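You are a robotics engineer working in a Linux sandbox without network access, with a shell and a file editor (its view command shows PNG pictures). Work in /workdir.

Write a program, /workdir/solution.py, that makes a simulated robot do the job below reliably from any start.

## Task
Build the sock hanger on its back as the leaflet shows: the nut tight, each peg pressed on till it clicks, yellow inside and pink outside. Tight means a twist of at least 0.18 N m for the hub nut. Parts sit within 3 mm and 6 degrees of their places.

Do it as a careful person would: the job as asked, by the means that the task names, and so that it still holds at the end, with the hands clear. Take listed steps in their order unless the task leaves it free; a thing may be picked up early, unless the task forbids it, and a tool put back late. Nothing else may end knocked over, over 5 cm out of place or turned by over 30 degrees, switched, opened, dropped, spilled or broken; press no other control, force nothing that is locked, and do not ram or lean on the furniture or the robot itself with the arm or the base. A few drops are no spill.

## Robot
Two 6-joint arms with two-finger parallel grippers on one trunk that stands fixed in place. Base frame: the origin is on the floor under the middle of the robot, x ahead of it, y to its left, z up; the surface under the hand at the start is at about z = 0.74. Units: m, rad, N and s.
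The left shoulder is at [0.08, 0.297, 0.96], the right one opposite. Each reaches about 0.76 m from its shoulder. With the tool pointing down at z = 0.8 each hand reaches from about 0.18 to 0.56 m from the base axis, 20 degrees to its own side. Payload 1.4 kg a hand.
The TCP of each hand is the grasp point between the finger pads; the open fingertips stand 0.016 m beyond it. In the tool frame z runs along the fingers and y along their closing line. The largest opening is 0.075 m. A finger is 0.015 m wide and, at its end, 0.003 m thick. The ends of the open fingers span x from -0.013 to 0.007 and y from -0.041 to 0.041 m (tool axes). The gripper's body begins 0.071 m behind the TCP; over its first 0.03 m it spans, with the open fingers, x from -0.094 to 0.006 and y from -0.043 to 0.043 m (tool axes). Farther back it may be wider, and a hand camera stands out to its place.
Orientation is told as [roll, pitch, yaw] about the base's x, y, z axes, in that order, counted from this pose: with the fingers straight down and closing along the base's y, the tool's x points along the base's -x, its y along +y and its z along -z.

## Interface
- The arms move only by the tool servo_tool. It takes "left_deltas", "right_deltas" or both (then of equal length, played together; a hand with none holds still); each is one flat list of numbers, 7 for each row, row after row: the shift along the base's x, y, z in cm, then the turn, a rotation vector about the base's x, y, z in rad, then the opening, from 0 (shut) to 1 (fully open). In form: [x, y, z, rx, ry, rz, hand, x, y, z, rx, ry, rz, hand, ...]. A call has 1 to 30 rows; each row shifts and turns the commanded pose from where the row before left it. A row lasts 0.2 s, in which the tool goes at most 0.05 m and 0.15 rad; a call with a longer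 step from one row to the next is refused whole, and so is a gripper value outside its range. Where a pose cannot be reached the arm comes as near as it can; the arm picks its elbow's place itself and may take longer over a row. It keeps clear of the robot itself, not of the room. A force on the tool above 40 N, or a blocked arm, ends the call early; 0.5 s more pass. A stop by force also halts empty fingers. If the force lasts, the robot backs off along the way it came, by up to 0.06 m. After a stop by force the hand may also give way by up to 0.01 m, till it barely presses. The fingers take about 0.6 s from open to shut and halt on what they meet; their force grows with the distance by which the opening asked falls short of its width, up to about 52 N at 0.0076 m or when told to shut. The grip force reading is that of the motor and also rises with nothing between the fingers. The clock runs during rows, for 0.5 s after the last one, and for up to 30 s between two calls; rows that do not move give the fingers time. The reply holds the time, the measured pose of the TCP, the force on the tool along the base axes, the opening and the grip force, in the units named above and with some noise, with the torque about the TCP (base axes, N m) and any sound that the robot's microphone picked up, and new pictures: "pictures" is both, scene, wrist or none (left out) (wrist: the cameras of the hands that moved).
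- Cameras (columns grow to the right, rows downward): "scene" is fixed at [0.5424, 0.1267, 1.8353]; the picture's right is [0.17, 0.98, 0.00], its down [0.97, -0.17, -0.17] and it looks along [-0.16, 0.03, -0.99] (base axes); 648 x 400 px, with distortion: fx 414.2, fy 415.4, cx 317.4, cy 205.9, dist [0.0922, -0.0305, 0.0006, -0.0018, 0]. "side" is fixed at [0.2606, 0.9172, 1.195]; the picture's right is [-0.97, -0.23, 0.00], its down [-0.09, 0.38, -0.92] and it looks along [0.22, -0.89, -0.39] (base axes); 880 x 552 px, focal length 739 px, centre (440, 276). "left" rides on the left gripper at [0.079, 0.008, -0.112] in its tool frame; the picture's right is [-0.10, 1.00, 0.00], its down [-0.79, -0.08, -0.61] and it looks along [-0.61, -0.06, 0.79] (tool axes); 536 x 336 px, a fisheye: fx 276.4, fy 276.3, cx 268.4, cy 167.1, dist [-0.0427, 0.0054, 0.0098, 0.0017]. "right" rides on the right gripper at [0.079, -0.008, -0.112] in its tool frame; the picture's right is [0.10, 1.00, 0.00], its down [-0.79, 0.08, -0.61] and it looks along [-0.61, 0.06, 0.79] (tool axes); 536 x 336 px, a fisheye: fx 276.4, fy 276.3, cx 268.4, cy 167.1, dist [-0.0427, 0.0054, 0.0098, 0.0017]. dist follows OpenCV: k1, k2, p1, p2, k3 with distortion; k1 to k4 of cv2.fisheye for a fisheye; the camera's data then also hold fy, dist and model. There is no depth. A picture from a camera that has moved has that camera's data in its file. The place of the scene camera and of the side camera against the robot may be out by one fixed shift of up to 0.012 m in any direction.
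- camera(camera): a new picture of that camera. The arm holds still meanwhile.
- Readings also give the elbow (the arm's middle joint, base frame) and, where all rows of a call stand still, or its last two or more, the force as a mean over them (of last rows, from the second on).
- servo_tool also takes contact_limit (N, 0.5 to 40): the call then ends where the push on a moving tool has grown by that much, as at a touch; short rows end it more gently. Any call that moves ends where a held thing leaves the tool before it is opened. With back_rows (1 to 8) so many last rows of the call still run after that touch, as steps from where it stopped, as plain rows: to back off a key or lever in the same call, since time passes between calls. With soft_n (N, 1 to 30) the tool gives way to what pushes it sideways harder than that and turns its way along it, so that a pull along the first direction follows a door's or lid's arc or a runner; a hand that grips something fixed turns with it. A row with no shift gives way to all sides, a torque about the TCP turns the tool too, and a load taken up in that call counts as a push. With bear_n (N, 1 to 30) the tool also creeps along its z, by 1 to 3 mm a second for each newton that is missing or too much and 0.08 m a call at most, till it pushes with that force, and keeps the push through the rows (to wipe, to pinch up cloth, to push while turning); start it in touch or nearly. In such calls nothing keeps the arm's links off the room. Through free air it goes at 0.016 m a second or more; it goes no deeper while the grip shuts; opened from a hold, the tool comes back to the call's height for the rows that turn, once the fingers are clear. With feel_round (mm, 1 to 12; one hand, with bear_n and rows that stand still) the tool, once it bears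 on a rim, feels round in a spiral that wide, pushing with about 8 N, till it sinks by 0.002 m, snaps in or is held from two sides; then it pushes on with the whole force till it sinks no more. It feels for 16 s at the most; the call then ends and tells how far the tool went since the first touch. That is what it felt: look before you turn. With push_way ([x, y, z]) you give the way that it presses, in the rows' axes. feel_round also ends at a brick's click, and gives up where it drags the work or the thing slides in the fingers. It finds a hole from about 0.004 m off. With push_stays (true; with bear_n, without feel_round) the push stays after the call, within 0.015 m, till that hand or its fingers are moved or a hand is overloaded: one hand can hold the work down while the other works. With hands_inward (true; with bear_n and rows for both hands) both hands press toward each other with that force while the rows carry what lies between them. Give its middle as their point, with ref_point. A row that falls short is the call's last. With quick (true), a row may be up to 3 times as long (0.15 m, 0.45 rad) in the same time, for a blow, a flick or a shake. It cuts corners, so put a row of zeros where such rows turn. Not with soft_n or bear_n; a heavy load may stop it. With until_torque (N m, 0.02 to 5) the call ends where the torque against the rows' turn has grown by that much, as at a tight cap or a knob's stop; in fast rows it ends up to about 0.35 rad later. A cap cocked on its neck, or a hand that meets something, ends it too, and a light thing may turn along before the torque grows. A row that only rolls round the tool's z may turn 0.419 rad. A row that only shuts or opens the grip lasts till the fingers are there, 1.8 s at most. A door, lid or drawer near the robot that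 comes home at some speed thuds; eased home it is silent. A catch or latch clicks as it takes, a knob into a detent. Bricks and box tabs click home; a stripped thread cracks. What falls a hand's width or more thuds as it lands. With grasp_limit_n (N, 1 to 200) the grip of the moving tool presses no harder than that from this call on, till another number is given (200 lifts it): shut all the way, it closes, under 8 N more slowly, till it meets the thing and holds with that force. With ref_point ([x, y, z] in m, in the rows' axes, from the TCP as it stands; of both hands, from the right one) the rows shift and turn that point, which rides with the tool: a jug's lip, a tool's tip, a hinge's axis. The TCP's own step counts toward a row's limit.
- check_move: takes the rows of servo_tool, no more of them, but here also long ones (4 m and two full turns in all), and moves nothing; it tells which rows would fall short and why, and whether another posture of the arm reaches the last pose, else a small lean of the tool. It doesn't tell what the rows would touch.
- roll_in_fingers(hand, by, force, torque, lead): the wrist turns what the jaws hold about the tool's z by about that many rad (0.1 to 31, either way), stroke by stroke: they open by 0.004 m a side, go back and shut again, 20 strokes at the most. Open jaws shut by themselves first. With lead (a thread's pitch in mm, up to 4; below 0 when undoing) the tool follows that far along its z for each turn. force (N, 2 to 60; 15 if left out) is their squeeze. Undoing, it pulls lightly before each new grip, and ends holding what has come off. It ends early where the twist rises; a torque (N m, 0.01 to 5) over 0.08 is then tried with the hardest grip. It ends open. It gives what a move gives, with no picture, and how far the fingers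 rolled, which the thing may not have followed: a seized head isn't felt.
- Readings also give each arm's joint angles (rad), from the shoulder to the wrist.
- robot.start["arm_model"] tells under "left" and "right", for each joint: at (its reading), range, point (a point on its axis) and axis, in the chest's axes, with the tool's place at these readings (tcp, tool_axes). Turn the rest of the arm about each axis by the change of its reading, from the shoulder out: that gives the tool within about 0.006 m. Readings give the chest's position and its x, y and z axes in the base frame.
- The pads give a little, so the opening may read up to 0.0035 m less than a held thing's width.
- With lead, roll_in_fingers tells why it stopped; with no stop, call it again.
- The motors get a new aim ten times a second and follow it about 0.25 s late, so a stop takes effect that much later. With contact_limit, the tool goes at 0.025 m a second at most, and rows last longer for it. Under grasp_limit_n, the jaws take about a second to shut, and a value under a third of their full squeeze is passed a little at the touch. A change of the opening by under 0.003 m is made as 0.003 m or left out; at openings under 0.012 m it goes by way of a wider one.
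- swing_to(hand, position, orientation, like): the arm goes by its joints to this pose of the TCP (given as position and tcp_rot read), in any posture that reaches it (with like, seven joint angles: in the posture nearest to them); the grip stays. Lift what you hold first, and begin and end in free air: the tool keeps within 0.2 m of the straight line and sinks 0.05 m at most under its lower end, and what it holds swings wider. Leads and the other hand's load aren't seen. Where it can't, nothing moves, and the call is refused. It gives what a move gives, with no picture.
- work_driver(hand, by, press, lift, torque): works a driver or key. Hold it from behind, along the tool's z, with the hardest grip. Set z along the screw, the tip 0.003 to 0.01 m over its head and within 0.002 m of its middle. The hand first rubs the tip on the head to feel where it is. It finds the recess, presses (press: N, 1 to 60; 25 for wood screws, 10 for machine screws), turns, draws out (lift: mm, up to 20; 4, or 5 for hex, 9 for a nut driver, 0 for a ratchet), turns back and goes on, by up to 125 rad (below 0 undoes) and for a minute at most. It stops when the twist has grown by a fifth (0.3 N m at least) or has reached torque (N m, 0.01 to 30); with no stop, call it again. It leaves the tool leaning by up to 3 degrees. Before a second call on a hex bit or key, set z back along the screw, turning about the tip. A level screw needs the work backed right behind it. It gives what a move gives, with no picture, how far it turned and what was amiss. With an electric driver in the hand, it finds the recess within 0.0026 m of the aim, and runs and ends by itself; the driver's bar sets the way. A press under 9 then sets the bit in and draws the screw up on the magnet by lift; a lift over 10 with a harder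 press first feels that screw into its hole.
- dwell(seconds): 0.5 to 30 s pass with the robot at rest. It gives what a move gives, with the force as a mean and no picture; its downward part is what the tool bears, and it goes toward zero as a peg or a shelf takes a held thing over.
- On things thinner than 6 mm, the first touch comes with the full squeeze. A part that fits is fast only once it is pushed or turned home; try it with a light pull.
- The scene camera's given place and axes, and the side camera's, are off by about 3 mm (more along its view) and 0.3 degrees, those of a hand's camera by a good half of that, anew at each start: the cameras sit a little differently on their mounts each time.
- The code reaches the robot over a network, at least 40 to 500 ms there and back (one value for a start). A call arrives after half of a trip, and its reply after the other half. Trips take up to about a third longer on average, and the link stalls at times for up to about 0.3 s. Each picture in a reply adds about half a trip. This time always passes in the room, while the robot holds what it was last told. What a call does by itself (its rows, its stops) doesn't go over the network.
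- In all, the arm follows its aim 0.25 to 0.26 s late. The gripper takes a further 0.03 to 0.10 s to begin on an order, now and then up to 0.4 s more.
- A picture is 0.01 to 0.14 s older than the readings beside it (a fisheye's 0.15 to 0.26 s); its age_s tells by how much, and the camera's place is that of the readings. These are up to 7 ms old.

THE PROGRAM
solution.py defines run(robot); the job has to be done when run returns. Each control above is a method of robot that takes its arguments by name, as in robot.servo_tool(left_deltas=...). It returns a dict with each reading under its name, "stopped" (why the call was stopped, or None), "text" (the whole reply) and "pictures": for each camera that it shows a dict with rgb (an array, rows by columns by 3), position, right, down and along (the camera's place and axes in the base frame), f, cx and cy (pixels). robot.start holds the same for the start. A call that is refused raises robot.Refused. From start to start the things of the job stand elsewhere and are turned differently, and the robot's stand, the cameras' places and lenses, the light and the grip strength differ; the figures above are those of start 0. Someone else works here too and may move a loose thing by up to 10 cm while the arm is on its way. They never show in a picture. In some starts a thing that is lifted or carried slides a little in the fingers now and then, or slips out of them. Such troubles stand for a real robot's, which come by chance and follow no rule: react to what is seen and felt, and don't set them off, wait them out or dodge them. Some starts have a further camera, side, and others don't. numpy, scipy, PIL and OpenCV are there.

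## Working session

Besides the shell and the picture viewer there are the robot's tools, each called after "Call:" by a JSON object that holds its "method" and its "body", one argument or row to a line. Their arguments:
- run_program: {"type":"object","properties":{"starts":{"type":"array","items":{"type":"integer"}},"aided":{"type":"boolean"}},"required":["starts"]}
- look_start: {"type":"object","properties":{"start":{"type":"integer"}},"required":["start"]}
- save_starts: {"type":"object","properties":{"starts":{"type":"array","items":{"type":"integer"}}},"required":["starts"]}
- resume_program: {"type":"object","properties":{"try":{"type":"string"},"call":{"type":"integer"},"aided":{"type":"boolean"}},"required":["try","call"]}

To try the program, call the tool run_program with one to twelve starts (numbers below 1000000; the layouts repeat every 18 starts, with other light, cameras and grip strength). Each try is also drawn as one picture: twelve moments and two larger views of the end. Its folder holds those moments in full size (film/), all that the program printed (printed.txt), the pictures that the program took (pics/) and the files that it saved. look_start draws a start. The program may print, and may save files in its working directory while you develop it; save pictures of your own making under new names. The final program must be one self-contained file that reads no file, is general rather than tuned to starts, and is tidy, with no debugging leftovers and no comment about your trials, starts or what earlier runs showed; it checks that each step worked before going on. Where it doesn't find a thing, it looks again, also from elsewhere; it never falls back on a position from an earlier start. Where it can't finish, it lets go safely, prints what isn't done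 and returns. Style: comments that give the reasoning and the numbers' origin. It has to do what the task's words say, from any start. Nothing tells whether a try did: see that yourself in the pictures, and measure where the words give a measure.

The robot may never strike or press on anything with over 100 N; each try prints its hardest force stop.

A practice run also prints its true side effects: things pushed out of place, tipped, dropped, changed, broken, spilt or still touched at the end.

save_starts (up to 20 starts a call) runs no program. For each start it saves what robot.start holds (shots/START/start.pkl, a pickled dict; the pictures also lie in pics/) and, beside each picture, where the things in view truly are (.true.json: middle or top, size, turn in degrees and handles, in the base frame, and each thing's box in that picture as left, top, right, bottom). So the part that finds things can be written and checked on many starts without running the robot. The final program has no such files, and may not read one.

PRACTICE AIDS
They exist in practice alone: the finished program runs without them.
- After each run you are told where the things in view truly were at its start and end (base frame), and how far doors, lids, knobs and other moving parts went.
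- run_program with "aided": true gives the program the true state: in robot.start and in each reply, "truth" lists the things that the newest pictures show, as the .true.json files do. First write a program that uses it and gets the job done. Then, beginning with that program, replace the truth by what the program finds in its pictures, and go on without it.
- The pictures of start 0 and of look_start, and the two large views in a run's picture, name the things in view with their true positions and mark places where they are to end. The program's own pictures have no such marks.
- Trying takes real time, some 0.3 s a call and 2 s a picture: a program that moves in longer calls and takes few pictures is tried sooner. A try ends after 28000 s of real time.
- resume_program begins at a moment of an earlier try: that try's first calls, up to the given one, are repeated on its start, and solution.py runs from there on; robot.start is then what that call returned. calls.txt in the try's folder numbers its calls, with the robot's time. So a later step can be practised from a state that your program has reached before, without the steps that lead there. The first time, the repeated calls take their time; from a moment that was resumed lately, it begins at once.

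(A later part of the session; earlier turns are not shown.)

```bash
cd /workdir; cat src/h_job.py
```

```text
# ----------------------------------------------------------------------------------- the job

# Where each kind of part ends up on the hub, and how far above that it begins to engage.
ON_HUB = dict(
    arm=turn(Z, np.array(ARM_SLOTS) * DEG) @ pose(PIN_CIRCLE * MM * X),
    hook=pose([PIN_CIRCLE * MM * X]),
    disc=pose([HEAD_TOP * MM * Z]),
    nut=pose([(HEAD_TOP + 13) * MM * Z]))
ON_ARM = {colour: pose(np.array([x, 0, BAR_TOP]) * MM) for colour, x in STUDS.items()}
ENTRY = dict(arm=10.2 * MM, hook=10.2 * MM, disc=21.9 * MM, nut=8.9 * MM, peg=7.9 * MM)

# The room that the hanger takes up in the hub's frame, whichever way its hook points.
QUARTERS = turn(Z, np.arange(4) * np.pi / 2)
HANGER = np.vstack([SPARSE_SKINS['hub'], *carry(ON_HUB['arm'], SPARSE_SKINS['arm']),
                    *carry(QUARTERS @ ON_HUB['hook'], SPARSE_SKINS['hook'])])


class Mounting:
    """Bringing the hole of a held part onto its pin, bolt or stud."""
    GIVE = 0.15 * MM  # per newton: the arm bends by that much more than its joints tell
    TOUCH = 6         # N; well over the joints' friction, and too little to turn a part in the grip
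    # A pin finds its hole from about 1 mm off. These are the aims of one try after another, in mm
    # along the line of sight, where a picture says the least, and across it.
    AIMS = [(0, 0)] * 3 + [(1.2, 0), (-1.2, 0), (0, 1.2), (0, -1.2), (2.2, 0), (-2.2, 0)]
    # Under a touch a peg sinks by 2 mm, a nut by 3.5 mm and the others all the way. From half of
    # that on, the pin is in the hole.
    SUNK = dict(peg=1 * MM, nut=1.8 * MM, arm=5 * MM, hook=5 * MM, disc=5 * MM)

    def __init__(self, job, part, carrier, seat):
        self.job, self.part, self.carrier, self.seat = job, part, carrier, seat
        self.hand, self.entry, self.clicked = part.carrier, ENTRY[part.kind], False

    def tool(self, gap):
        """The tool's pose with the hole that far above the pin's top."""
        return raised(self.carrier.where() @ self.seat, self.entry + gap) @ inverse(self.part.T)

    def depth(self):
        """How far the hole is below the pin's top while the hand presses."""
        height = (inverse(self.carrier.where() @ self.seat) @ self.part.where())[2, 3]
        return self.entry - height - self.GIVE * max(0, self.hand.force[2])

    def sight(self):
        """The way from the camera to the hole, in the tool's axes."""
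        return unit(self.part.T[:3, 3] - Hand.CAMERA)

    def approach(self):
        job, hand, above = self.job, self.hand, self.tool(0.035)
        # The fingers hide what is right below them, so the first look is from farther back.
        ahead = carry(inverse(above), self.carrier.where()[:3, 3])[0]
        back = pose(-unit(above[:3, 0] * [1, 1, 0]) * np.clip(0.01 - ahead, 0, 0.07)) @ above
        back = raised(back, np.arange(0, 0.12, 0.01))
        job.go(hand, back[Relief(job.world).clear(back, job.bulk(hand), 0.015).argmax()])
        job.look_at_load(self.part)
        job.go(hand, self.tool(0.035))
        self.look_closely()

    def look_closely(self):
        self.job.settle(self.hand, self.tool(8 * MM), 2.5 * MM, self.part.T[:3, 3])
        fits = self.job.look_at_load(self.part)
        if not any(fits[part].fair for part in self.job.world.hanger() if part in fits):
            raise Mishap('the hanger is not clearly seen')

    def touch(self, along, across):
        """Lowers the hole onto the pin, or that many mm off it. Returns how deep it gets."""
        ahead = unit(self.hand.T[:3, :3] @ self.sight() * [1, 1, 0])
        T = pose((along * ahead + across * np.cross(Z, ahead)) * MM) @ self.tool(3.5 * MM)
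        self.job.settle(self.hand, T, np.array([0.6, 0.6, 2]) * MM, self.part.T[:3, 3], tries=8)
        self.press(self.TOUCH)
        return self.depth()

    def press(self, force, rest=10):
        self.job.world.jolt(1, 1)
        reply = self.job.press(self.hand, force, rest)
        self.clicked |= any(sound in reply.get('heard', '') for sound in ('snap', 'click'))

    def rest_on_pin(self):
        """Takes in that the part rests on the pin's top.

        A picture leaves open how far along the line of sight the hole is; the height settles that.
        """
        at, sight = self.part.where()[:3, 3], np.r_[self.sight(), 0, 0, 0]
        self.part.loosen(np.outer(sight, sight) * max(1.5 * MM, abs(self.depth())) ** 2)
        G = (self.part.jacobian(at) - self.carrier.jacobian(at))[2:3]
        information = np.array([[(0.3 * MM) ** -2]])
        self.job.world.state.correct(G, information, information @ [self.depth()])

    def draw_back(self):
        """Lifts the part off and looks again, since each touch may shift the light hanger."""
        rise = max(0, self.depth()) + 8 * MM
        self.job.settle(self.hand, raised(self.hand.T, rise), 4 * MM, pace=0.005)
        self.look_closely()

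    def click_on(self):
        """A peg takes about 15 N; from 27 N on it slides in the fingers."""
        for force in (19, 26):
            if not self.clicked:
                self.press(force, 12)
                self.part.loosen(spread([0.5, 0.1, 1.5], [0.2, 1, 0.2]), np.zeros(3))
        return self.clicked

    def engage(self):
        """Tries till the pin is in the hole, and a peg has clicked."""
        self.approach()
        # So slight a sinking can be told only after a touch beside the hole has given the height.
        kind = self.part.kind
        gauged = kind not in ('nut', 'peg')
        for k, (along, across) in enumerate(self.AIMS):
            depth = self.touch(along, across if gauged else 4.5 * (-1) ** k)
            if self.clicked:
                return
            if gauged and depth > self.SUNK[kind]:
                if kind != 'peg' or (depth < 4.5 * MM and self.click_on()):
                    return
            elif -0.01 < depth < 4.5 * MM:  # else it has met something other than the pin's top
                self.rest_on_pin()
                gauged = True
            self.draw_back()
        raise Mishap(f'the {self.part} does not go on')


class Screwing:
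    """Running the nut down its bolt and tightening it, half a turn at a stroke."""
    # The wrist's friction adds up to 0.1 N m to the reading, so twice the 0.18 N m is asked for.
    # The nut slips in the fingers at about 0.55 N m, before its thread is harmed.
    TORQUE = 0.37
    # Pressed on the mat with 20 N, the hub stands still, and the other hand needn't hold it.
    PUSH = dict(bear_n=20, push_way=[0, 0, -1])
    STEP = 20 * DEG     # between the headings of the nut's grips
    TRAVEL = 5.6 * MM   # from where the thread begins to the seat, at 1 mm a turn

    def __init__(self, job, nut):
        """Picks the hand and the grip from which the wrist can turn far and freely."""
        self.job, self.nut, grips = job, nut, GRIPS['nut']
        relief, options = Relief(job.world, nut), []
        for hand in job.hands:
            costs = relief.grip_costs(hand, grips, self.centre()).reshape(len(grips.LEANS), -1)
            for steps in range(3, 11):
                worst = np.max([np.roll(costs, k, 1) for k in range(steps + 1)], 0)
                worst += 3 * np.abs(grips.LEANS[:, None]) + 25 / steps
                options.append((worst.min(), hand, grips.T[worst.argmin()], steps * self.STEP))
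        cost, self.hand, self.grip, self.angle = min(options, key=lambda option: option[0])
        if not np.isfinite(cost):
            raise Mishap('no hand can turn the nut')

    def centre(self):
        return pose(self.nut.where()[:3, 3])

    def run_down(self):
        """Turns till two strokes running end on the twist, the second of them almost at once."""
        stopped = False
        for _ in range(int(60 / self.angle)):
            angle = self.stroke()
            if stopped and angle is not None and angle < 0.7:
                return
            stopped = angle is not None
        raise Mishap('the nut does not get tight')

    def ease(self):
        """Undoes it by half a turn, which frees the parts below it."""
        for _ in range(int(np.ceil(3.3 / self.angle))):
            self.stroke(undo=True)

    def stroke(self, undo=False):
        """Grips, turns and lets go. Returns how far it got if the twist stopped it, else None."""
        job, hand, nut = self.job, self.hand, self.nut
        grip = turn(Z, -self.angle * undo) @ self.grip
        hand.opening = 0.055
        job.go(hand, raised(self.centre() @ grip, 0.018))
        if not job.look(hand)[nut].good:
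            raise Mishap('the nut is not clearly seen')
        job.settle(hand, self.centre() @ grip, MM)
        job.shut_on(hand, nut, GRIPS['nut'].width[0])
        hand.play([], 4, **self.PUSH)
        before, angle = hand.T, -self.angle if undo else self.angle  # clockwise from above
        reply = hand.play(hand.steps_round(nut.middle(), -angle),
                          until_torque=1 if undo else self.TORQUE, **self.PUSH)
        angle = angle / 2 - wrap(heading(hand.T @ inverse(before)) + angle / 2)
        job.world.jolt(2, 2)
        nut.T[2, 3] = max(nut.T[2, 3] - angle / (2 * np.pi) * MM, nut.seat[2, 3])
        nut.loosen(spread([0, 0, 0.5], 0))
        job.let_go(hand, height=0.01)
        return angle if 'torque' in (reply['stopped'] or '') else None


class Job(Worker):
    """The leaflet's steps."""
    PATIENCE = 20  # moves without one more part on the hanger; a mishap counts twice
    SEATED = spread([0.3, 0.3, 0.1], [0.1, 0.1, 1.5])
    # Arms and hook have 3 degrees of play in their slots, and stay as the nut clamps them. That
    # is enough to put an outer peg or the hook's bow, this far from the pin, over 3 mm off.
    LEVERS = dict(arm=STUDS['pink'] * MM, hook=BOW * MM)

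    def __init__(self, robot):
        super().__init__(robot)
        self.hub, self.station = self.world.hub, None
        self.tight = False
        self.corrections = 0  # how often the nut was eased to set the bars straight

    def loose(self, kind=None, colour=None):
        return [part for part in self.world.known() if part.carrier is None
                and kind in (None, part.kind) and colour in (None, part.colour)]

    def mounted(self, kind):
        return [part for part in self.world.hanger() if part.kind == kind]

    def choose_station(self):
        """The place for the hub at which the hands best reach the nut and the studs.

        The arms lie diagonally, so that the mat is under each stud when its peg is pressed on.
        """
        x, y = (a.ravel() for a in np.meshgrid((-0.018, 0, 0.018), np.arange(-0.12, 0.121, 0.02)))
        places = self.world.mat.T @ pose(np.c_[x, y, 0 * x])
        stations = places[:, None] @ QUARTERS

        def costs(part, targets):
            grips, targets = GRIPS[part.kind], targets[..., None, :, :] @ SPINS[part.kind]
            return np.min([(reach_cost(hand, part.where() @ grips.T) + grips.cost + grips.unfit
                            + reach_cost(hand, targets[..., None, :, :] @ grips.T)).min((-1, -2))
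                           for hand in self.hands], 0)

        total, outline = np.zeros(len(places)), cKDTree(HANGER[:, :2])
        for k, T in enumerate(places):
            turning = T @ ON_HUB['nut'] @ SPINS['nut'] @ pose(0.02 * Z, DOWN)
            total[k] = 3 * min(13, *(np.sort(reach_cost(hand, turning))[3] for hand in self.hands))
            for colour, stud in ON_ARM.items():  # for a stud out of reach the hanger is turned
                table = np.array([costs(peg, T @ ON_HUB['arm'] @ stud)
                                  for peg in self.loose('peg', colour)]).clip(0, 2.5)
                total[k] += 0.5 * table[linear_sum_assignment(table)].sum()
        for part in self.loose():
            points = carry(inverse(places) @ part.where(), SPARSE_SKINS[part.kind][::3])
            gap = outline.query(points[..., :2])[0].min(1)
            if part.kind == 'peg':  # it stays on its holder pin till its turn comes
                total += 50 * ramp(gap, 0.05, 0.015) ** 2
            elif part is not self.hub:
                total += 0.7 * (gap < 0.015)
        total = (total[:, None] + costs(self.hub, stations).clip(0, 5)
                 + costs(self.loose('hook')[0], stations @ ON_HUB['hook']).clip(0, 4))
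        self.station = stations.reshape(-1, 4, 4)[total.argmin()]

    def kept_free(self):
        """Points all over the hanger's place, and over the hanger if it is elsewhere."""
        places = [self.station] + [self.hub.where()] * (len(self.world.hanger()) > 1)
        return np.vstack(carry(np.array(places), HANGER))

    def gaps(self, part, T):
        """How far each other loose part is from this one at that pose, seen from above."""
        outline = cKDTree(carry(T, SPARSE_SKINS[part.kind])[:, :2])
        return {other: outline.query(carry(other.where(), SPARSE_SKINS[other.kind])[:, :2])[0].min()
                for other in self.loose() if other not in (part, self.hub)}

    def in_the_way(self, part, target):
        """The loose parts that lie where this one, or the fingers round it, are to go.

        Pegs, and parts that can't be moved, are left as long as they aren't touched.
        """
        return [other for other, gap in self.gaps(part, target).items()
                if gap < (0.005 if other.kind == 'peg' or other.stuck else 0.016)]

    def hindrance(self, part):
        """A loose part that keeps the fingers from this one, alone or with others; or None."""
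        def cost(*gone):
            relief = Relief(self.world, part, *gone)
            return min(relief.pick_costs(hand, part).min() for hand in self.hands)

        if cost() > DETOUR + 2:  # the fingers would pass something by less than 2 mm
            gaps = self.gaps(part, part.where())
            nearest = sorted((other for other in gaps if not other.stuck), key=gaps.get)[:4]
            return next((gone[0] for count in (1, 2, 3) for gone in combinations(nearest, count)
                         if cost(*gone) < DETOUR), None)

    def way_aside(self, part, target, keep_off, tight):
        """The plan for laying a part down elsewhere; if a target is given, handy for that."""
        relief, grips = Relief(self.world, part), GRIPS[part.kind]
        spots = relief.free_spots(part.kind, keep_off, tight=tight)
        middles = carry(spots, part.solid.middle)
        costs = 2 * np.linalg.norm(middles - part.middle(), axis=1)
        costs += 8 * self.world.off_mat(middles).clip(0)  # what slips near the table's edge is lost
        if target is not None:
            costs += np.min([(relief.grip_costs(hand, grips, spots) + grips.cost
                              + relief.mount_costs(hand, part.kind, target)).min(1)
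                             for hand in self.hands], 0)
        if part.kind == 'arm' and tilt(part.T) > 1:
            # An arm on its side is held by top and bottom, and the gripper can't lie flat on the
            # table. So it is set on an edge, from which it drops upright if under 37 degrees.
            spots = spots @ turn(X, np.sign(part.T[2, 1]) * 30 * DEG)
            spots = raised(self.world.set_down(part.solid, spots), 6 * MM)
        plan = Plan(relief, part, spots, costs)
        if not np.isfinite(plan.cost) or (tilt(part.T) > 1 and self.world.may_lean(part, part.T)):
            # That can't be done in one grip, so it is first laid flat where a second can do it.
            stops = relief.free_spots(part.kind, keep_off, rest_of(part.kind, part.T), tight)
            onward = [(relief.grip_costs(hand, grips, spots).T + costs).min(1, initial=np.inf)
                      + relief.grip_costs(hand, grips, stops) + grips.cost for hand in self.hands]
            plan = Plan(relief, part, stops, np.min(onward, (0, 2)))
        return plan

    def move_aside(self, part, target=None, clear_of=None):
        """Lays a part down outside the hanger's place and, if one is given, clear of another."""
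        keep_off = self.kept_free()
        if clear_of:
            keep_off = np.vstack([keep_off, carry(clear_of.where(), SKINS[clear_of.kind])])
        for tight in (False, True):
            plan = self.way_aside(part, target, keep_off, tight)
            if np.isfinite(plan.cost):
                return self.put_down(plan.target) if self.take(plan) else None
        part.clearest, part.stuck = 0, part.stuck + 1  # it may lie otherwise than it seems
        raise Mishap(f'the {part} is out of reach')

    def fetch(self, part, target):
        """One move toward having the part in a hand that can take it to the target.

        Returns the plan once it is held; before that the way is cleared, or the part is laid
        down where it can be taken in a better grip.
        """
        moving = (self.in_the_way(part, target) + [part])[0]
        self.inspect(moving)
        if moving.T is None or self.world.missing():
            return None
        if hindrance := self.hindrance(moving):
            return self.move_aside(hindrance, clear_of=moving)
        if moving is not part:
            return self.move_aside(moving)
        plan = Plan(Relief(self.world, part), part, target @ SPINS[part.kind],
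                    grip_costs=GRIPS[part.kind].unfit)
        # How high a leaning part lies isn't known well enough to bring its hole over a pin.
        if plan.cost >= DETOUR or self.world.may_lean(part, part.T):
            return self.move_aside(part, target)
        return plan if self.take(plan) else None

    def place_hub(self):
        if len(self.world.hanger()) > 1:
            return True
        if self.station is None:
            self.choose_station()
            self.world.pins = np.array([peg.T[:3, 3] for peg in self.loose('peg')])
        miss = twist_between(self.hub.where(), self.station, self.hub.middle())
        if np.linalg.norm(miss[:2]) < 6 * MM and abs(miss[5]) < 3 * DEG:
            return True
        if self.fetch(self.hub, self.station):
            self.put_down(self.station)
        return False

    def free_seats(self, kind, colour):
        """Each free place for such a part, as (carrier, pose on it)."""
        parts = self.world.known()
        seats = ([(arm, ON_ARM[colour]) for arm in parts if arm.kind == 'arm'] if kind == 'peg'
                 else [(self.hub, T) for T in ON_HUB[kind]])
        return [(carrier, T) for carrier, T in seats if not any(
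            part.carrier is carrier and np.allclose(part.seat[:3, 3], T[:3, 3]) for part in parts)]

    def share_out(self, kind, colour):
        """Pairs loose parts with free seats at the least cost: (cost, part, carrier, seat)."""
        parts, seats = self.loose(kind, colour), self.free_seats(kind, colour)
        relief = Relief(self.world)
        picks = np.array([[own.pick_costs(hand, part) for hand in self.hands]
                          for part, own in ((part, Relief(self.world, part)) for part in parts)])
        mounts = np.array([[relief.mount_costs(hand, kind, carrier.where() @ seat)
                            for hand in self.hands] for carrier, seat in seats])
        table = np.minimum((picks[:, None] + mounts).min((2, 3)),
                           DETOUR * np.where(np.isfinite(mounts).any((1, 2)), 1, 2))
        return [(table[i, j], parts[i], *seats[j]) for i, j in zip(*linear_sum_assignment(table))]

    def turn_hanger(self, colour):
        """Turns the hanger by its nut if that brings studs into reach. Returns whether it does."""
        here, stations, costs = self.hub.T, self.station @ QUARTERS, []
        for self.hub.T in (*stations, here):
            costs.append(sum(pair[0] for pair in self.share_out('peg', colour)))
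        gains, nut = costs[-1] - np.array(costs[:-1]), self.mounted('nut')[0]
        plan = Plan(Relief(self.world, nut), nut, stations @ nut.T,
                    np.where(gains > 2, -gains, np.inf))
        if np.isfinite(plan.cost) and self.take(plan):
            self.put_down(plan.target)
        return np.isfinite(plan.cost)

    def mount_next(self, kind, colour):
        """One move toward having all such parts on, the easiest first. Returns whether they are."""
        if not self.free_seats(kind, colour):
            return True
        cost, part, carrier, seat = min(self.share_out(kind, colour), key=lambda pair: (
            pair[1].stuck, len(self.in_the_way(pair[1], pair[2].where() @ pair[3])), pair[0]))
        if kind == 'peg' and cost >= DETOUR and self.turn_hanger(colour):
            return False
        plan = self.fetch(part, carrier.where() @ seat)
        if plan:
            self.mount(part, carrier, seat @ SPINS[kind][plan.index])
        return False

    def mount(self, part, carrier, seat):
        hand, mounting = part.carrier, Mounting(self, part, carrier, seat)
        mounting.engage()
        if part.kind == 'nut':  # a first turn makes the thread catch before the nut is let go
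            hand.play(hand.steps_round(part.middle(), -0.8), 1, bear_n=10, push_way=[0, 0, -1])
            self.tight = False
        elif part.kind != 'peg':
            mounting.press(mounting.TOUCH)
        part.seat = seat
        part.put(raised(seat, Screwing.TRAVEL * (part.kind == 'nut')), self.SEATED, carrier)
        self.let_go(hand)
        self.confirm(part, self.look_back(hand))

    def confirm(self, part, fits):
        """Makes sure that a part shows in its place, in that picture or else from another side."""
        for yaw in (0.6, -0.6, 0, None):
            fit = fits.get(part)
            if fit and (fit.fair if part.kind == 'peg' else fit.good):  # a peg was heard to click
                return
            if yaw is not None:
                self.world.jolt(3, 3)
                fits = self.look_at(part.middle(), 0.25, yaw=yaw)
        self.world.forget(part)
        raise Mishap(f'the {part} has not stayed on')

    def offsets(self):
        """For each arm and the hook, how far it has swung aside from the middle of its slot."""
        return {bar: heading(inverse(bar.seat) @ bar.T) * lever
                for kind, lever in self.LEVERS.items() for bar in self.mounted(kind)}

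    def straighten(self, bar):
        """Closes the fingers round a bar's proper place, so loosely that they only swing it."""
        grips, relief = FAR_GRIPS[bar.kind], Relief(self.world, bar)
        costs = np.array([relief.grip_costs(hand, grips, bar.where()) + grips.cost
                          for hand in self.hands])
        if not np.isfinite(costs.min()):
            return
        k, number = np.unravel_index(costs.argmin(), costs.shape)
        hand, grip = self.hands[k], grips.T[number]
        self.open_wide(hand)
        self.go(hand, self.above(bar.where() @ grip, 0.03))
        self.look(hand)
        # The fingers stop 1 mm short on each side, so they aim that much past the place.
        T = self.hub.where() @ bar.seat @ pose(-MM * np.sign(self.offsets()[bar]) * Y) @ grip
        self.set_fingers(hand, grips.width[number] + 0.028)
        self.settle(hand, raised(T, 0.018), 2 * MM)
        self.settle(hand, T, 1.2 * MM)
        self.set_fingers(hand, grips.width[number] + 2 * MM)
        self.let_go(hand)
        bar.T = bar.T @ turn(Z, heading(inverse(bar.T) @ bar.seat) / 2)  # it may not have followed
        bar.loosen(spread(0, [0, 0, 2.5]), bar.T[:3, 3])
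        self.world.jolt(1.5, 1.5)
        self.look_back(hand)

    def tighten(self):
        """One go at having the nut tight with the bars straight. Returns whether it is."""
        if self.tight:
            return True
        nut = self.mounted('nut')[0]
        screwing = Screwing(self, nut)
        screwing.run_down()
        for yaw in (0.5, -0.5):
            self.look_at(self.hub.middle(), 0.26, yaw=yaw)
        if nut.T[2, 3] > nut.seat[2, 3] + 2.5 * MM:
            screwing.ease()
            raise Mishap('the nut is stuck above its seat')
        offsets = self.offsets()
        self.tight = max(map(abs, offsets.values())) < 2.8 * MM or self.corrections == 3
        if not self.tight:
            self.corrections += 1
            screwing.ease()
            for bar in offsets:
                if abs(offsets[bar] + self.offsets()[bar]) / 2 > 1.8 * MM:
                    self.straighten(bar)
        return False

    def look_over(self):
        """Makes sure that all pegs are still on; the other parts are clamped by the nut."""
        fits = self.look_at(self.hub.middle(), 0.3)
        for peg in self.mounted('peg'):
            self.confirm(peg, fits)
        return True

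    def retire(self):
        """Frees the hand that is at work, putting down what it holds, and draws it up."""
        hand = self.active
        if hand is None:
            return
        part, rise = self.held(hand), np.clip(0.89 - hand.T[2, 3], 0, 0.04)
        if part is None and hand.opening == 0:
            return self.let_go(hand, rise)
        self.settle(hand, raised(hand.T, rise), 0.01)
        if part is None:
            return
        relief, target = Relief(self.world), self.plan.origin
        if part is self.plan.part:  # the hanger goes back where it was
            spots = relief.free_spots(part.kind, self.kept_free(), rest_of(part.kind, target))
            costs = relief.grip_costs(hand, GRIPS[part.kind], spots)[:, self.plan.number]
            costs += 4 * np.linalg.norm(carry(spots, part.solid.middle) - part.middle(), axis=1)
            if np.isfinite(costs).any():
                target = spots[costs.argmin()]
        self.put_down(target)

    def build(self):
        """Always works on the leaflet's first unfinished step. Returns the steps left undone."""
        steps = [('lay the hub on the mat', self.place_hub),
                 ('put in the four arms', lambda: self.mount_next('arm', 'white')),
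                 ('put in the hook', lambda: self.mount_next('hook', 'teal')),
                 ('put on the clamp disc', lambda: self.mount_next('disc', 'white')),
                 ('put on the nut', lambda: self.mount_next('nut', 'red')),
                 ('tighten the nut', self.tighten),
                 ('press on the yellow pegs', lambda: self.mount_next('peg', 'yellow')),
                 ('press on the pink pegs', lambda: self.mount_next('peg', 'pink')),
                 ('look the hanger over', self.look_over)]
        done, progress, patience, upset = 0, 0, self.PATIENCE, False
        while done < len(steps) and patience > 0:
            try:
                if upset:
                    self.retire()
                    if len(self.world.hanger()) > 1:
                        self.look_at(self.hub.middle(), 0.3)
                upset = False
                if not self.world.surveyed:
                    self.survey()
                self.find_missing()
                for done, (_, step) in enumerate(steps):
                    if not step():
                        break
                else:
                    done = len(steps)
            except (Mishap, self.robot.Refused) as mishap:
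                print(f'Trying again, since {mishap}.')
                upset, patience = True, patience - 1
                if self.plan:
                    self.plan.spoil()
            patience -= 1
            if len(self.world.hanger()) > progress:
                progress, patience = len(self.world.hanger()), self.PATIENCE
        return [name for name, _ in steps[done:]]

    def leave(self):
        """Lets go of everything and takes the hands clear."""
        for action in (self.retire, self.park):
            try:
                action()
            except (Mishap, self.robot.Refused) as mishap:
                print(f'While leaving, {mishap}.')


def run(robot):
    job = Job(robot)
    try:
        undone = job.build()
    finally:
        job.leave()
    print('Not done: ' + '; '.join(undone) + '.' if undone else 'The sock hanger is built.')
```

```bash
cd /workdir; cat dev/exp_rigid.py; cat dev/t_rigid.py; cat dev/rec.py dev/main3.py
```

```text
def straighten2(self, bar):
    grips, relief = FAR_GRIPS[bar.kind], Relief(self.world, bar)
    costs = np.array([relief.grip_costs(hand, grips, bar.where()) + grips.cost for hand in self.hands])
    if not np.isfinite(costs.min()):
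        return
    k, number = np.unravel_index(costs.argmin(), costs.shape)
    hand, grip, width = self.hands[k], grips.T[number], grips.width[number]
    self.open_wide(hand)
    self.go(hand, self.above(bar.where() @ grip, 0.03))
    self.look(hand)
    side, place = np.sign(self.offsets()[bar]), self.hub.where() @ bar.seat
    T = place @ pose(-2.5 * MM * side * Y) @ grip
    self.set_fingers(hand, width + 0.028)
    self.settle(hand, raised(T, 0.018), 2 * MM)
    self.settle(hand, T, 1.2 * MM)
    pad = np.array([0, 0, 8 * MM])
    past = -side * (carry(inverse(place) @ hand.T, pad) - carry(grip, pad))[1]
    self.set_fingers(hand, width + 2 * max(past, 0.5 * MM))
    SAY('  push', hand.name, f'side {side} past {past / MM:.2f} asked {hand.opening / MM:.2f} got {hand.width / MM:.2f} x {grip[0, 3] / MM:.0f} dir {grip[1, 1]:.0f} then past {-side * (carry(inverse(place) @ hand.T, pad) - carry(grip, pad))[1] / MM:.2f}')
    self.let_go(hand)
    bar.T = bar.T @ turn(Z, heading(inverse(bar.T) @ bar.seat) * 0.8)
    bar.loosen(spread(0, [0, 0, 1.5]), bar.T[:3, 3])
    self.world.jolt(0.5, 0.3)
    self.look_back(hand)

def run(robot):
    global SAY
    robot = Rec(robot); SAY = say = instrument(robot)
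    mi = Mishap.__init__
    Mishap.__init__ = lambda s, *a: (say('MISHAP', *a), mi(s, *a))[1]
    def off(s): return np.array([v / MM for v in s.offsets().values()])
    def mark(s, name): snapshot(robot, s); say('MARK', name, off(s), f'hub {heading(s.hub.T) / DEG:.2f}')
    def tighten(s):
        nut = s.mounted('nut')[0]; screwing = Screwing(s, nut)
        mark(s, 'nut on')
        screwing.run_down(); mark(s, 'down')
        screwing.ease(); mark(s, 'eased')
        for yaw in (0.8, -0.8): s.look_at(s.hub.middle(), 0.18, yaw=yaw)
        for yaw in (-0.8, 0.8): s.look_at(s.hub.middle(), 0.26, yaw=yaw)
        mark(s, 'gauged')
        for rnd in range(2):
            for bar in s.offsets():
                if abs(s.offsets()[bar]) > (0.8, 1.2)[rnd] * MM:
                    a = s.offsets()[bar]; straighten2(s, bar); say(f'straighten {bar} {a / MM:.1f} -> {s.offsets()[bar] / MM:.1f}')
            for yaw in (-0.8, 0.8): s.look_at(s.hub.middle(), 0.22, yaw=yaw)
            mark(s, f'round {rnd}')
        screwing.run_down(); mark(s, 'tight')
        for hand in sorted(s.hands, key=lambda h: h is not s.active):
            for d, yaws in ((0.17, (-0.8, -0.4, 0, 0.4, 0.8)), (0.25, (0.8, 0, -0.8))):
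                for yaw in yaws:
                    s.look_at(s.hub.middle(), d, [hand], yaw); say('   view', hand.name, d, yaw, off(s))
        mark(s, 'viewed')
        hand = screwing.hand; hand.opening = 0.055; grip = screwing.grip
        s.go(hand, raised(screwing.centre() @ grip, 0.018)); s.look(hand)
        s.settle(hand, screwing.centre() @ grip, MM); s.set_fingers(hand, 0)
        mark(s, 'dither')
        for k in range(20):
            hand.play([[0.0004 * np.cos(k / 3), 0.0004 * np.sin(k / 3), 0, 0, 0, -0.618 * DEG]], pictures='wrist')
        s.let_go(hand); raise Stop('done')
    Job.tighten = tighten
    try: Job(robot).build()
    except Stop: pass
    except Exception: print(traceback.format_exc()[-600:])
    finally: robot.save()
from lib import *
def true_offsets(run):
    """Mean over the dithered readings: per bar (slot angle), swing in deg and sideways play in mm."""
    log = load_log(run); n0 = [int(l.split()[0][1:]) for l in open(f'/workdir/runs/{run}/trace.txt') if 'MARK tight' in l][-1]
    rows, last = defaultdict(list), None
    for n, kw, r in log[n0:]:
        ts = r.get('truth', []); ts = ts['things'] if isinstance(ts, dict) else ts
        hub = [t for t in ts if t['name'] == 'hanger hub']
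        if not r.get('pictures') or not hub: continue
        c, a = complex(*hub[0]['centre'][:2]) * 1000, hub[0]['yaw'] + 90
        key = tuple((t['yaw'], *t['centre']) for t in ts if t['name'] in ('hanger hub', 'hub nut'))
        for t in ts:
            if t['name'] in ('hanger arm', 'hanger hook'):
                slot = min((0, *ARM_SLOTS), key=lambda s: abs(wrap((t['yaw'] - a - s) * DEG)))
                z = (complex(*t['centre'][:2]) * 1000 - c) * np.exp(-1j * (a + slot) * DEG)
                row = (wrap((t['yaw'] - a - slot) * DEG) / DEG, z.imag, z.real, a, c.real, c.imag)
                if not rows[slot] or rows[slot][-1] != row: rows[slot].append(row)
    return {s: (np.mean(v, 0)[:3], len(v)) for s, v in sorted(rows.items())}
if __name__ == '__main__':
    for run in sys.argv[1:]:
        for s, (v, n) in true_offsets(run).items(): print(run, s, n, 'swing %.2f aside %.2f along %.2f' % tuple(v), 'play %.2f pink %.2f' % (v[1] - 64.2 * v[0] * DEG, v[1] + 60.1 * v[0] * DEG))
        f = sorted(glob.glob(f'/workdir/runs/{run}/snap/*'), key=lambda f: int(f.split('/')[-1][:-4]))[-1]; job = restore(None, f)
        for b, v in job.offsets().items(): d = inverse(b.seat) @ b.T; print(round(heading(b.seat) / DEG) % 360, f'swing {heading(d) / DEG:.2f} play {d[1, 3] / MM:.2f} along {d[0, 3] / MM:.2f} off {v / MM:.2f}')

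import pickle, time, traceback, os
np.set_printoptions(precision=2, suppress=True, linewidth=170)
class Stop(Exception): pass
class Rec:
    """Dev: records all calls."""
    def __init__(s, robot):
        s.robot, s.start, s.Refused, s.log, s.base = robot, robot.start, robot.Refused, [], 0
        s.log.append(('start', {}, s.pack(robot.start))); s.last = robot.start
    def pack(s, r):
        r = dict(r); r['pictures'] = {k: dict(v, rgb=cv2.imencode('.png', v['rgb'])[1].tobytes()) for k, v in r.get('pictures', {}).items()}
        return r
    def __getattr__(s, name):
        def call(**kw):
            r = getattr(s.robot, name)(**kw); s.log.append((name, kw, s.pack(r))); s.last = r if 't' in r else s.last; return r
        return call
    def n(s): return s.base + len(s.log) - 1
    def save(s): pickle.dump(s.log, open('log.pkl', 'wb'))
class _P(pickle.Pickler):
    def persistent_id(s, o):
        if isinstance(o, Rec): return ('robot',)
        if isinstance(o, Solid): return ('solid', [k for k, v in SOLIDS.items() if v is o][0])
        if isinstance(o, type) and globals().get(o.__name__) is o and o.__module__ == Rec.__module__: return ('class', o.__name__)
class _U(pickle.Unpickler):
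    def persistent_load(s, p): return s.robot if p[0] == 'robot' else SOLIDS[p[1]] if p[0] == 'solid' else globals()[p[1]]
def snapshot(robot, obj):
    os.makedirs('snap', exist_ok=True)
    with open(f'snap/{robot.n()}.pkl', 'wb') as f: _P(f).dump((robot.last['t'], obj))
def restore(robot, path):
    u = _U(open(path, 'rb')); u.robot = robot; t, obj = u.load()
    if robot is not None:
        robot.base = int(os.path.basename(path)[:-4])
        if abs(t - robot.start['t']) > 0.01: print('SNAPSHOT TIME', t, robot.start['t'])
    return obj
def overlay(w, view, hand, scale=2, parts=None):
    im = cv2.resize((255 * (view.rgb / 255) ** 0.8).astype(np.uint8), None, fx=scale, fy=scale, interpolation=cv2.INTER_CUBIC)
    for p in parts or w.known():
        e = Edges(view, p.solid, p.where(), w.blockers(view, hand, p.where(), p))
        for px, ol in zip(e.pixels, e.outline):
            cv2.circle(im, tuple(int(v) for v in ((px + 0.5) * scale - 0.5) * 16), 8, (255, 0, 0) if ol else (255, 120, 0), -1, cv2.LINE_AA, 4)
    return im
def instrument(robot):
    os.makedirs('ov', exist_ok=True)
    trace = open('trace.txt', 'w', buffering=1)
    def say(*a): print(f'[{robot.n()} t{robot.last["t"]:.0f}]', *a, file=trace)
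    see = World.see
    def see2(w, view, hand):
        t0 = time.time(); fits = see(w, view, hand)
        cv2.imwrite(f'ov/{robot.n():04d}.jpg', overlay(w, view, hand)[..., ::-1])
        say('  see', hand.name, f'{time.time() - t0:.1f}s', ' '.join(f'{p.colour[0]}{p.kind}{"*" if p.carrier is hand else ""}:{f.seen:.1f}/{f.support:.2f}' for p, f in fits.items() if f.seen > 0), 'missing', len(w.known()), w.missing()[:3])
        return fits
    World.see = see2
    def wrapm(cls, name, desc):
        f = getattr(cls, name)
        def g(s, *a, **k):
            say(name, desc(s, *a, **k)); return f(s, *a, **k)
        setattr(cls, name, g)
    def pp(T): return f'{T[:3, 3] / MM} yaw {heading(T) / DEG:.0f} tilt {tilt(T) / DEG:.0f}'
    wrapm(Worker, 'take', lambda s, p: f'{p.part} {p.hand.name} cost {p.cost:.1f} at {pp(p.part.where())} lean {180 - tilt(p.grip) / DEG:.0f} w {p.width / MM:.0f} to {pp(p.target)}')
    wrapm(Worker, 'put_down', lambda s, T: f'{s.plan.part} {pp(T)}')
    wrapm(Worker, 'look_at', lambda s, spot, d, *a, **k: f'{spot} {d}')
    def truth(p):
        ts = robot.last.get('truth', []); ts = ts['things'] if isinstance(ts, dict) else ts
        c = [t for t in ts if p.kind == [k for k in ('nut', 'peg', 'arm', 'hub', 'hook', 'disc') if k in t['name']][0]]
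        t = min(c, key=lambda t: np.linalg.norm(t['centre'] - p.middle()), default=None)
        return t if t and np.linalg.norm(t['centre'] - p.middle()) < 0.04 else None
    def err(p):
        t = truth(p)
        if t is None: return None
        dy = wrap((t['yaw'] + (90 if p.kind == 'hub' else 0)) * DEG - heading(p.where()))
        if p.kind == 'peg': dy = wrap(2 * dy) / 2
        return np.r_[(t['centre'] - p.middle()) / MM, 0 if p.kind in ('disc', 'nut') else dy / DEG, t['tilt'] - tilt(p.where()) / DEG]
    ctx = {}
    def rel():
        part, carrier, seat = ctx['m']; d = inverse(carrier.where() @ seat) @ part.where()
        return f'{d[:3, 3] / MM} rot {rotvec(d[:3, :3]) / DEG}'
    init = Mounting.__init__
    def init2(s, job, *a): ctx['m'] = a; init(s, job, *a)
    Mounting.__init__ = init2
    lal = Worker.look_at_load
    def lal2(s, part):
        try: return lal(s, part)
        finally:
            if part.T is not None:
                a, b = err(part), err(ctx['m'][1]) if 'm' in ctx and ctx['m'][0] is part else None
                say('    inhand', part.T[:3, 3] / MM, 'err', a, 'carrier err', b, 'REL', None if a is None or b is None else (ctx['m'][1].where() @ ctx['m'][2])[:3, :3].T @ (a - b)[:3])
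    Worker.look_at_load = lal2
    press = Mounting.press
    def press2(s, force, *a, **o):
        ctx['m'] = s.part, s.carrier, s.seat; before = rel().split('rot')[0]
        t0 = robot.last['t']; press(s, force, *a, **o); r = robot.last
        say('PRESS', s.part.kind, force, before, '->', rel(), f'depth {s.depth() / MM:.1f} f {s.hand.force[2]:.1f}', extra(r))
    Mounting.press = press2
    rop = Mounting.rest_on_pin
    def rop2(s):
        a = s.part.T[:3, 3] / MM; rop(s); say('   gauge', s.part.T[:3, 3] / MM - a, f'left {s.depth() / MM:.1f}')
    Mounting.rest_on_pin = rop2
    regain = World._regain
    def regain2(w, view, hand):
        a = w.hub.T; regain(w, view, hand)
        if a is not w.hub.T: say('REGAIN', pp(a), '->', pp(w.hub.T))
    World._regain = regain2
    say.err, say.pp, say.rel, say.ctx = err, pp, rel, ctx
    return say
def extra(r): return {k[-22:]: (r[k][20:110] if k == 'stopped' else r[k]) for k in r if not k.startswith(('left_', 'right_', 'chest', 'text', 'pic', 'truth')) and k != 't' and r[k] is not None and 'allow a turn' not in k}

import glob
def find_snapshot(t):
    if t <= 0: return None
    for d in sorted(glob.glob('/workdir/runs/*/snap'))[::-1]:
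        try: times = {l.split()[0]: float(l.split()[1]) for l in open(d[:-4] + 'calls.txt')}
        except OSError: continue
        for f in os.listdir(d):
            if abs(times.get(f[:-4], -9) - t) < 0.051: print('from', d[14:-5], f); return d + '/' + f
    print('NO SNAPSHOT'); raise SystemExit
_run = run
def run(robot):
    robot = Rec(robot); say = instrument(robot)
    path = find_snapshot(robot.start['t']); job = path and restore(robot, path)
    fm = Job.find_missing
    def fm2(s):
        snapshot(robot, s); return fm(s)
    Job.find_missing = fm2
    mi = Mishap.__init__
    Mishap.__init__ = lambda s, *a: (say('MISHAP', *a), mi(s, *a))[1]
    st = Screwing.stroke
    def st2(s, undo=False):
        r = st(s, undo); say('stroke', s.hand.name, f'{s.angle:.1f} lean {180 - tilt(s.grip) / DEG:.0f}', undo, r, f'z {(s.nut.T - s.nut.seat)[2, 3] / MM:.1f}', say.err(s.nut), [round(heading(inverse(p.seat) @ p.T) / DEG, 1).item() for p in s.job.world.hanger() if p.kind in ("arm", "hook")]); return r
    Screwing.stroke = st2
    sn = Job.straighten
    def sn2(s, bar):
        a = heading(inverse(bar.seat) @ bar.T) / DEG; sn(s, bar); say(f'straighten {bar} {a:.1f} -> {heading(inverse(bar.seat) @ bar.T) / DEG:.1f}')
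    Job.straighten = sn2
    try:
        if job:
            job.__dict__.update({k: v for k, v in Job(robot).__dict__.items() if k not in job.__dict__}); PREP(job)
            undone = job.build(); job.leave(); print(undone)
        else: _run(robot)
    except Exception: print(traceback.format_exc()[-600:])
    finally: robot.save()
def PREP(job):
    for p in job.world.parts: p.__dict__.setdefault("stuck", 0)
```

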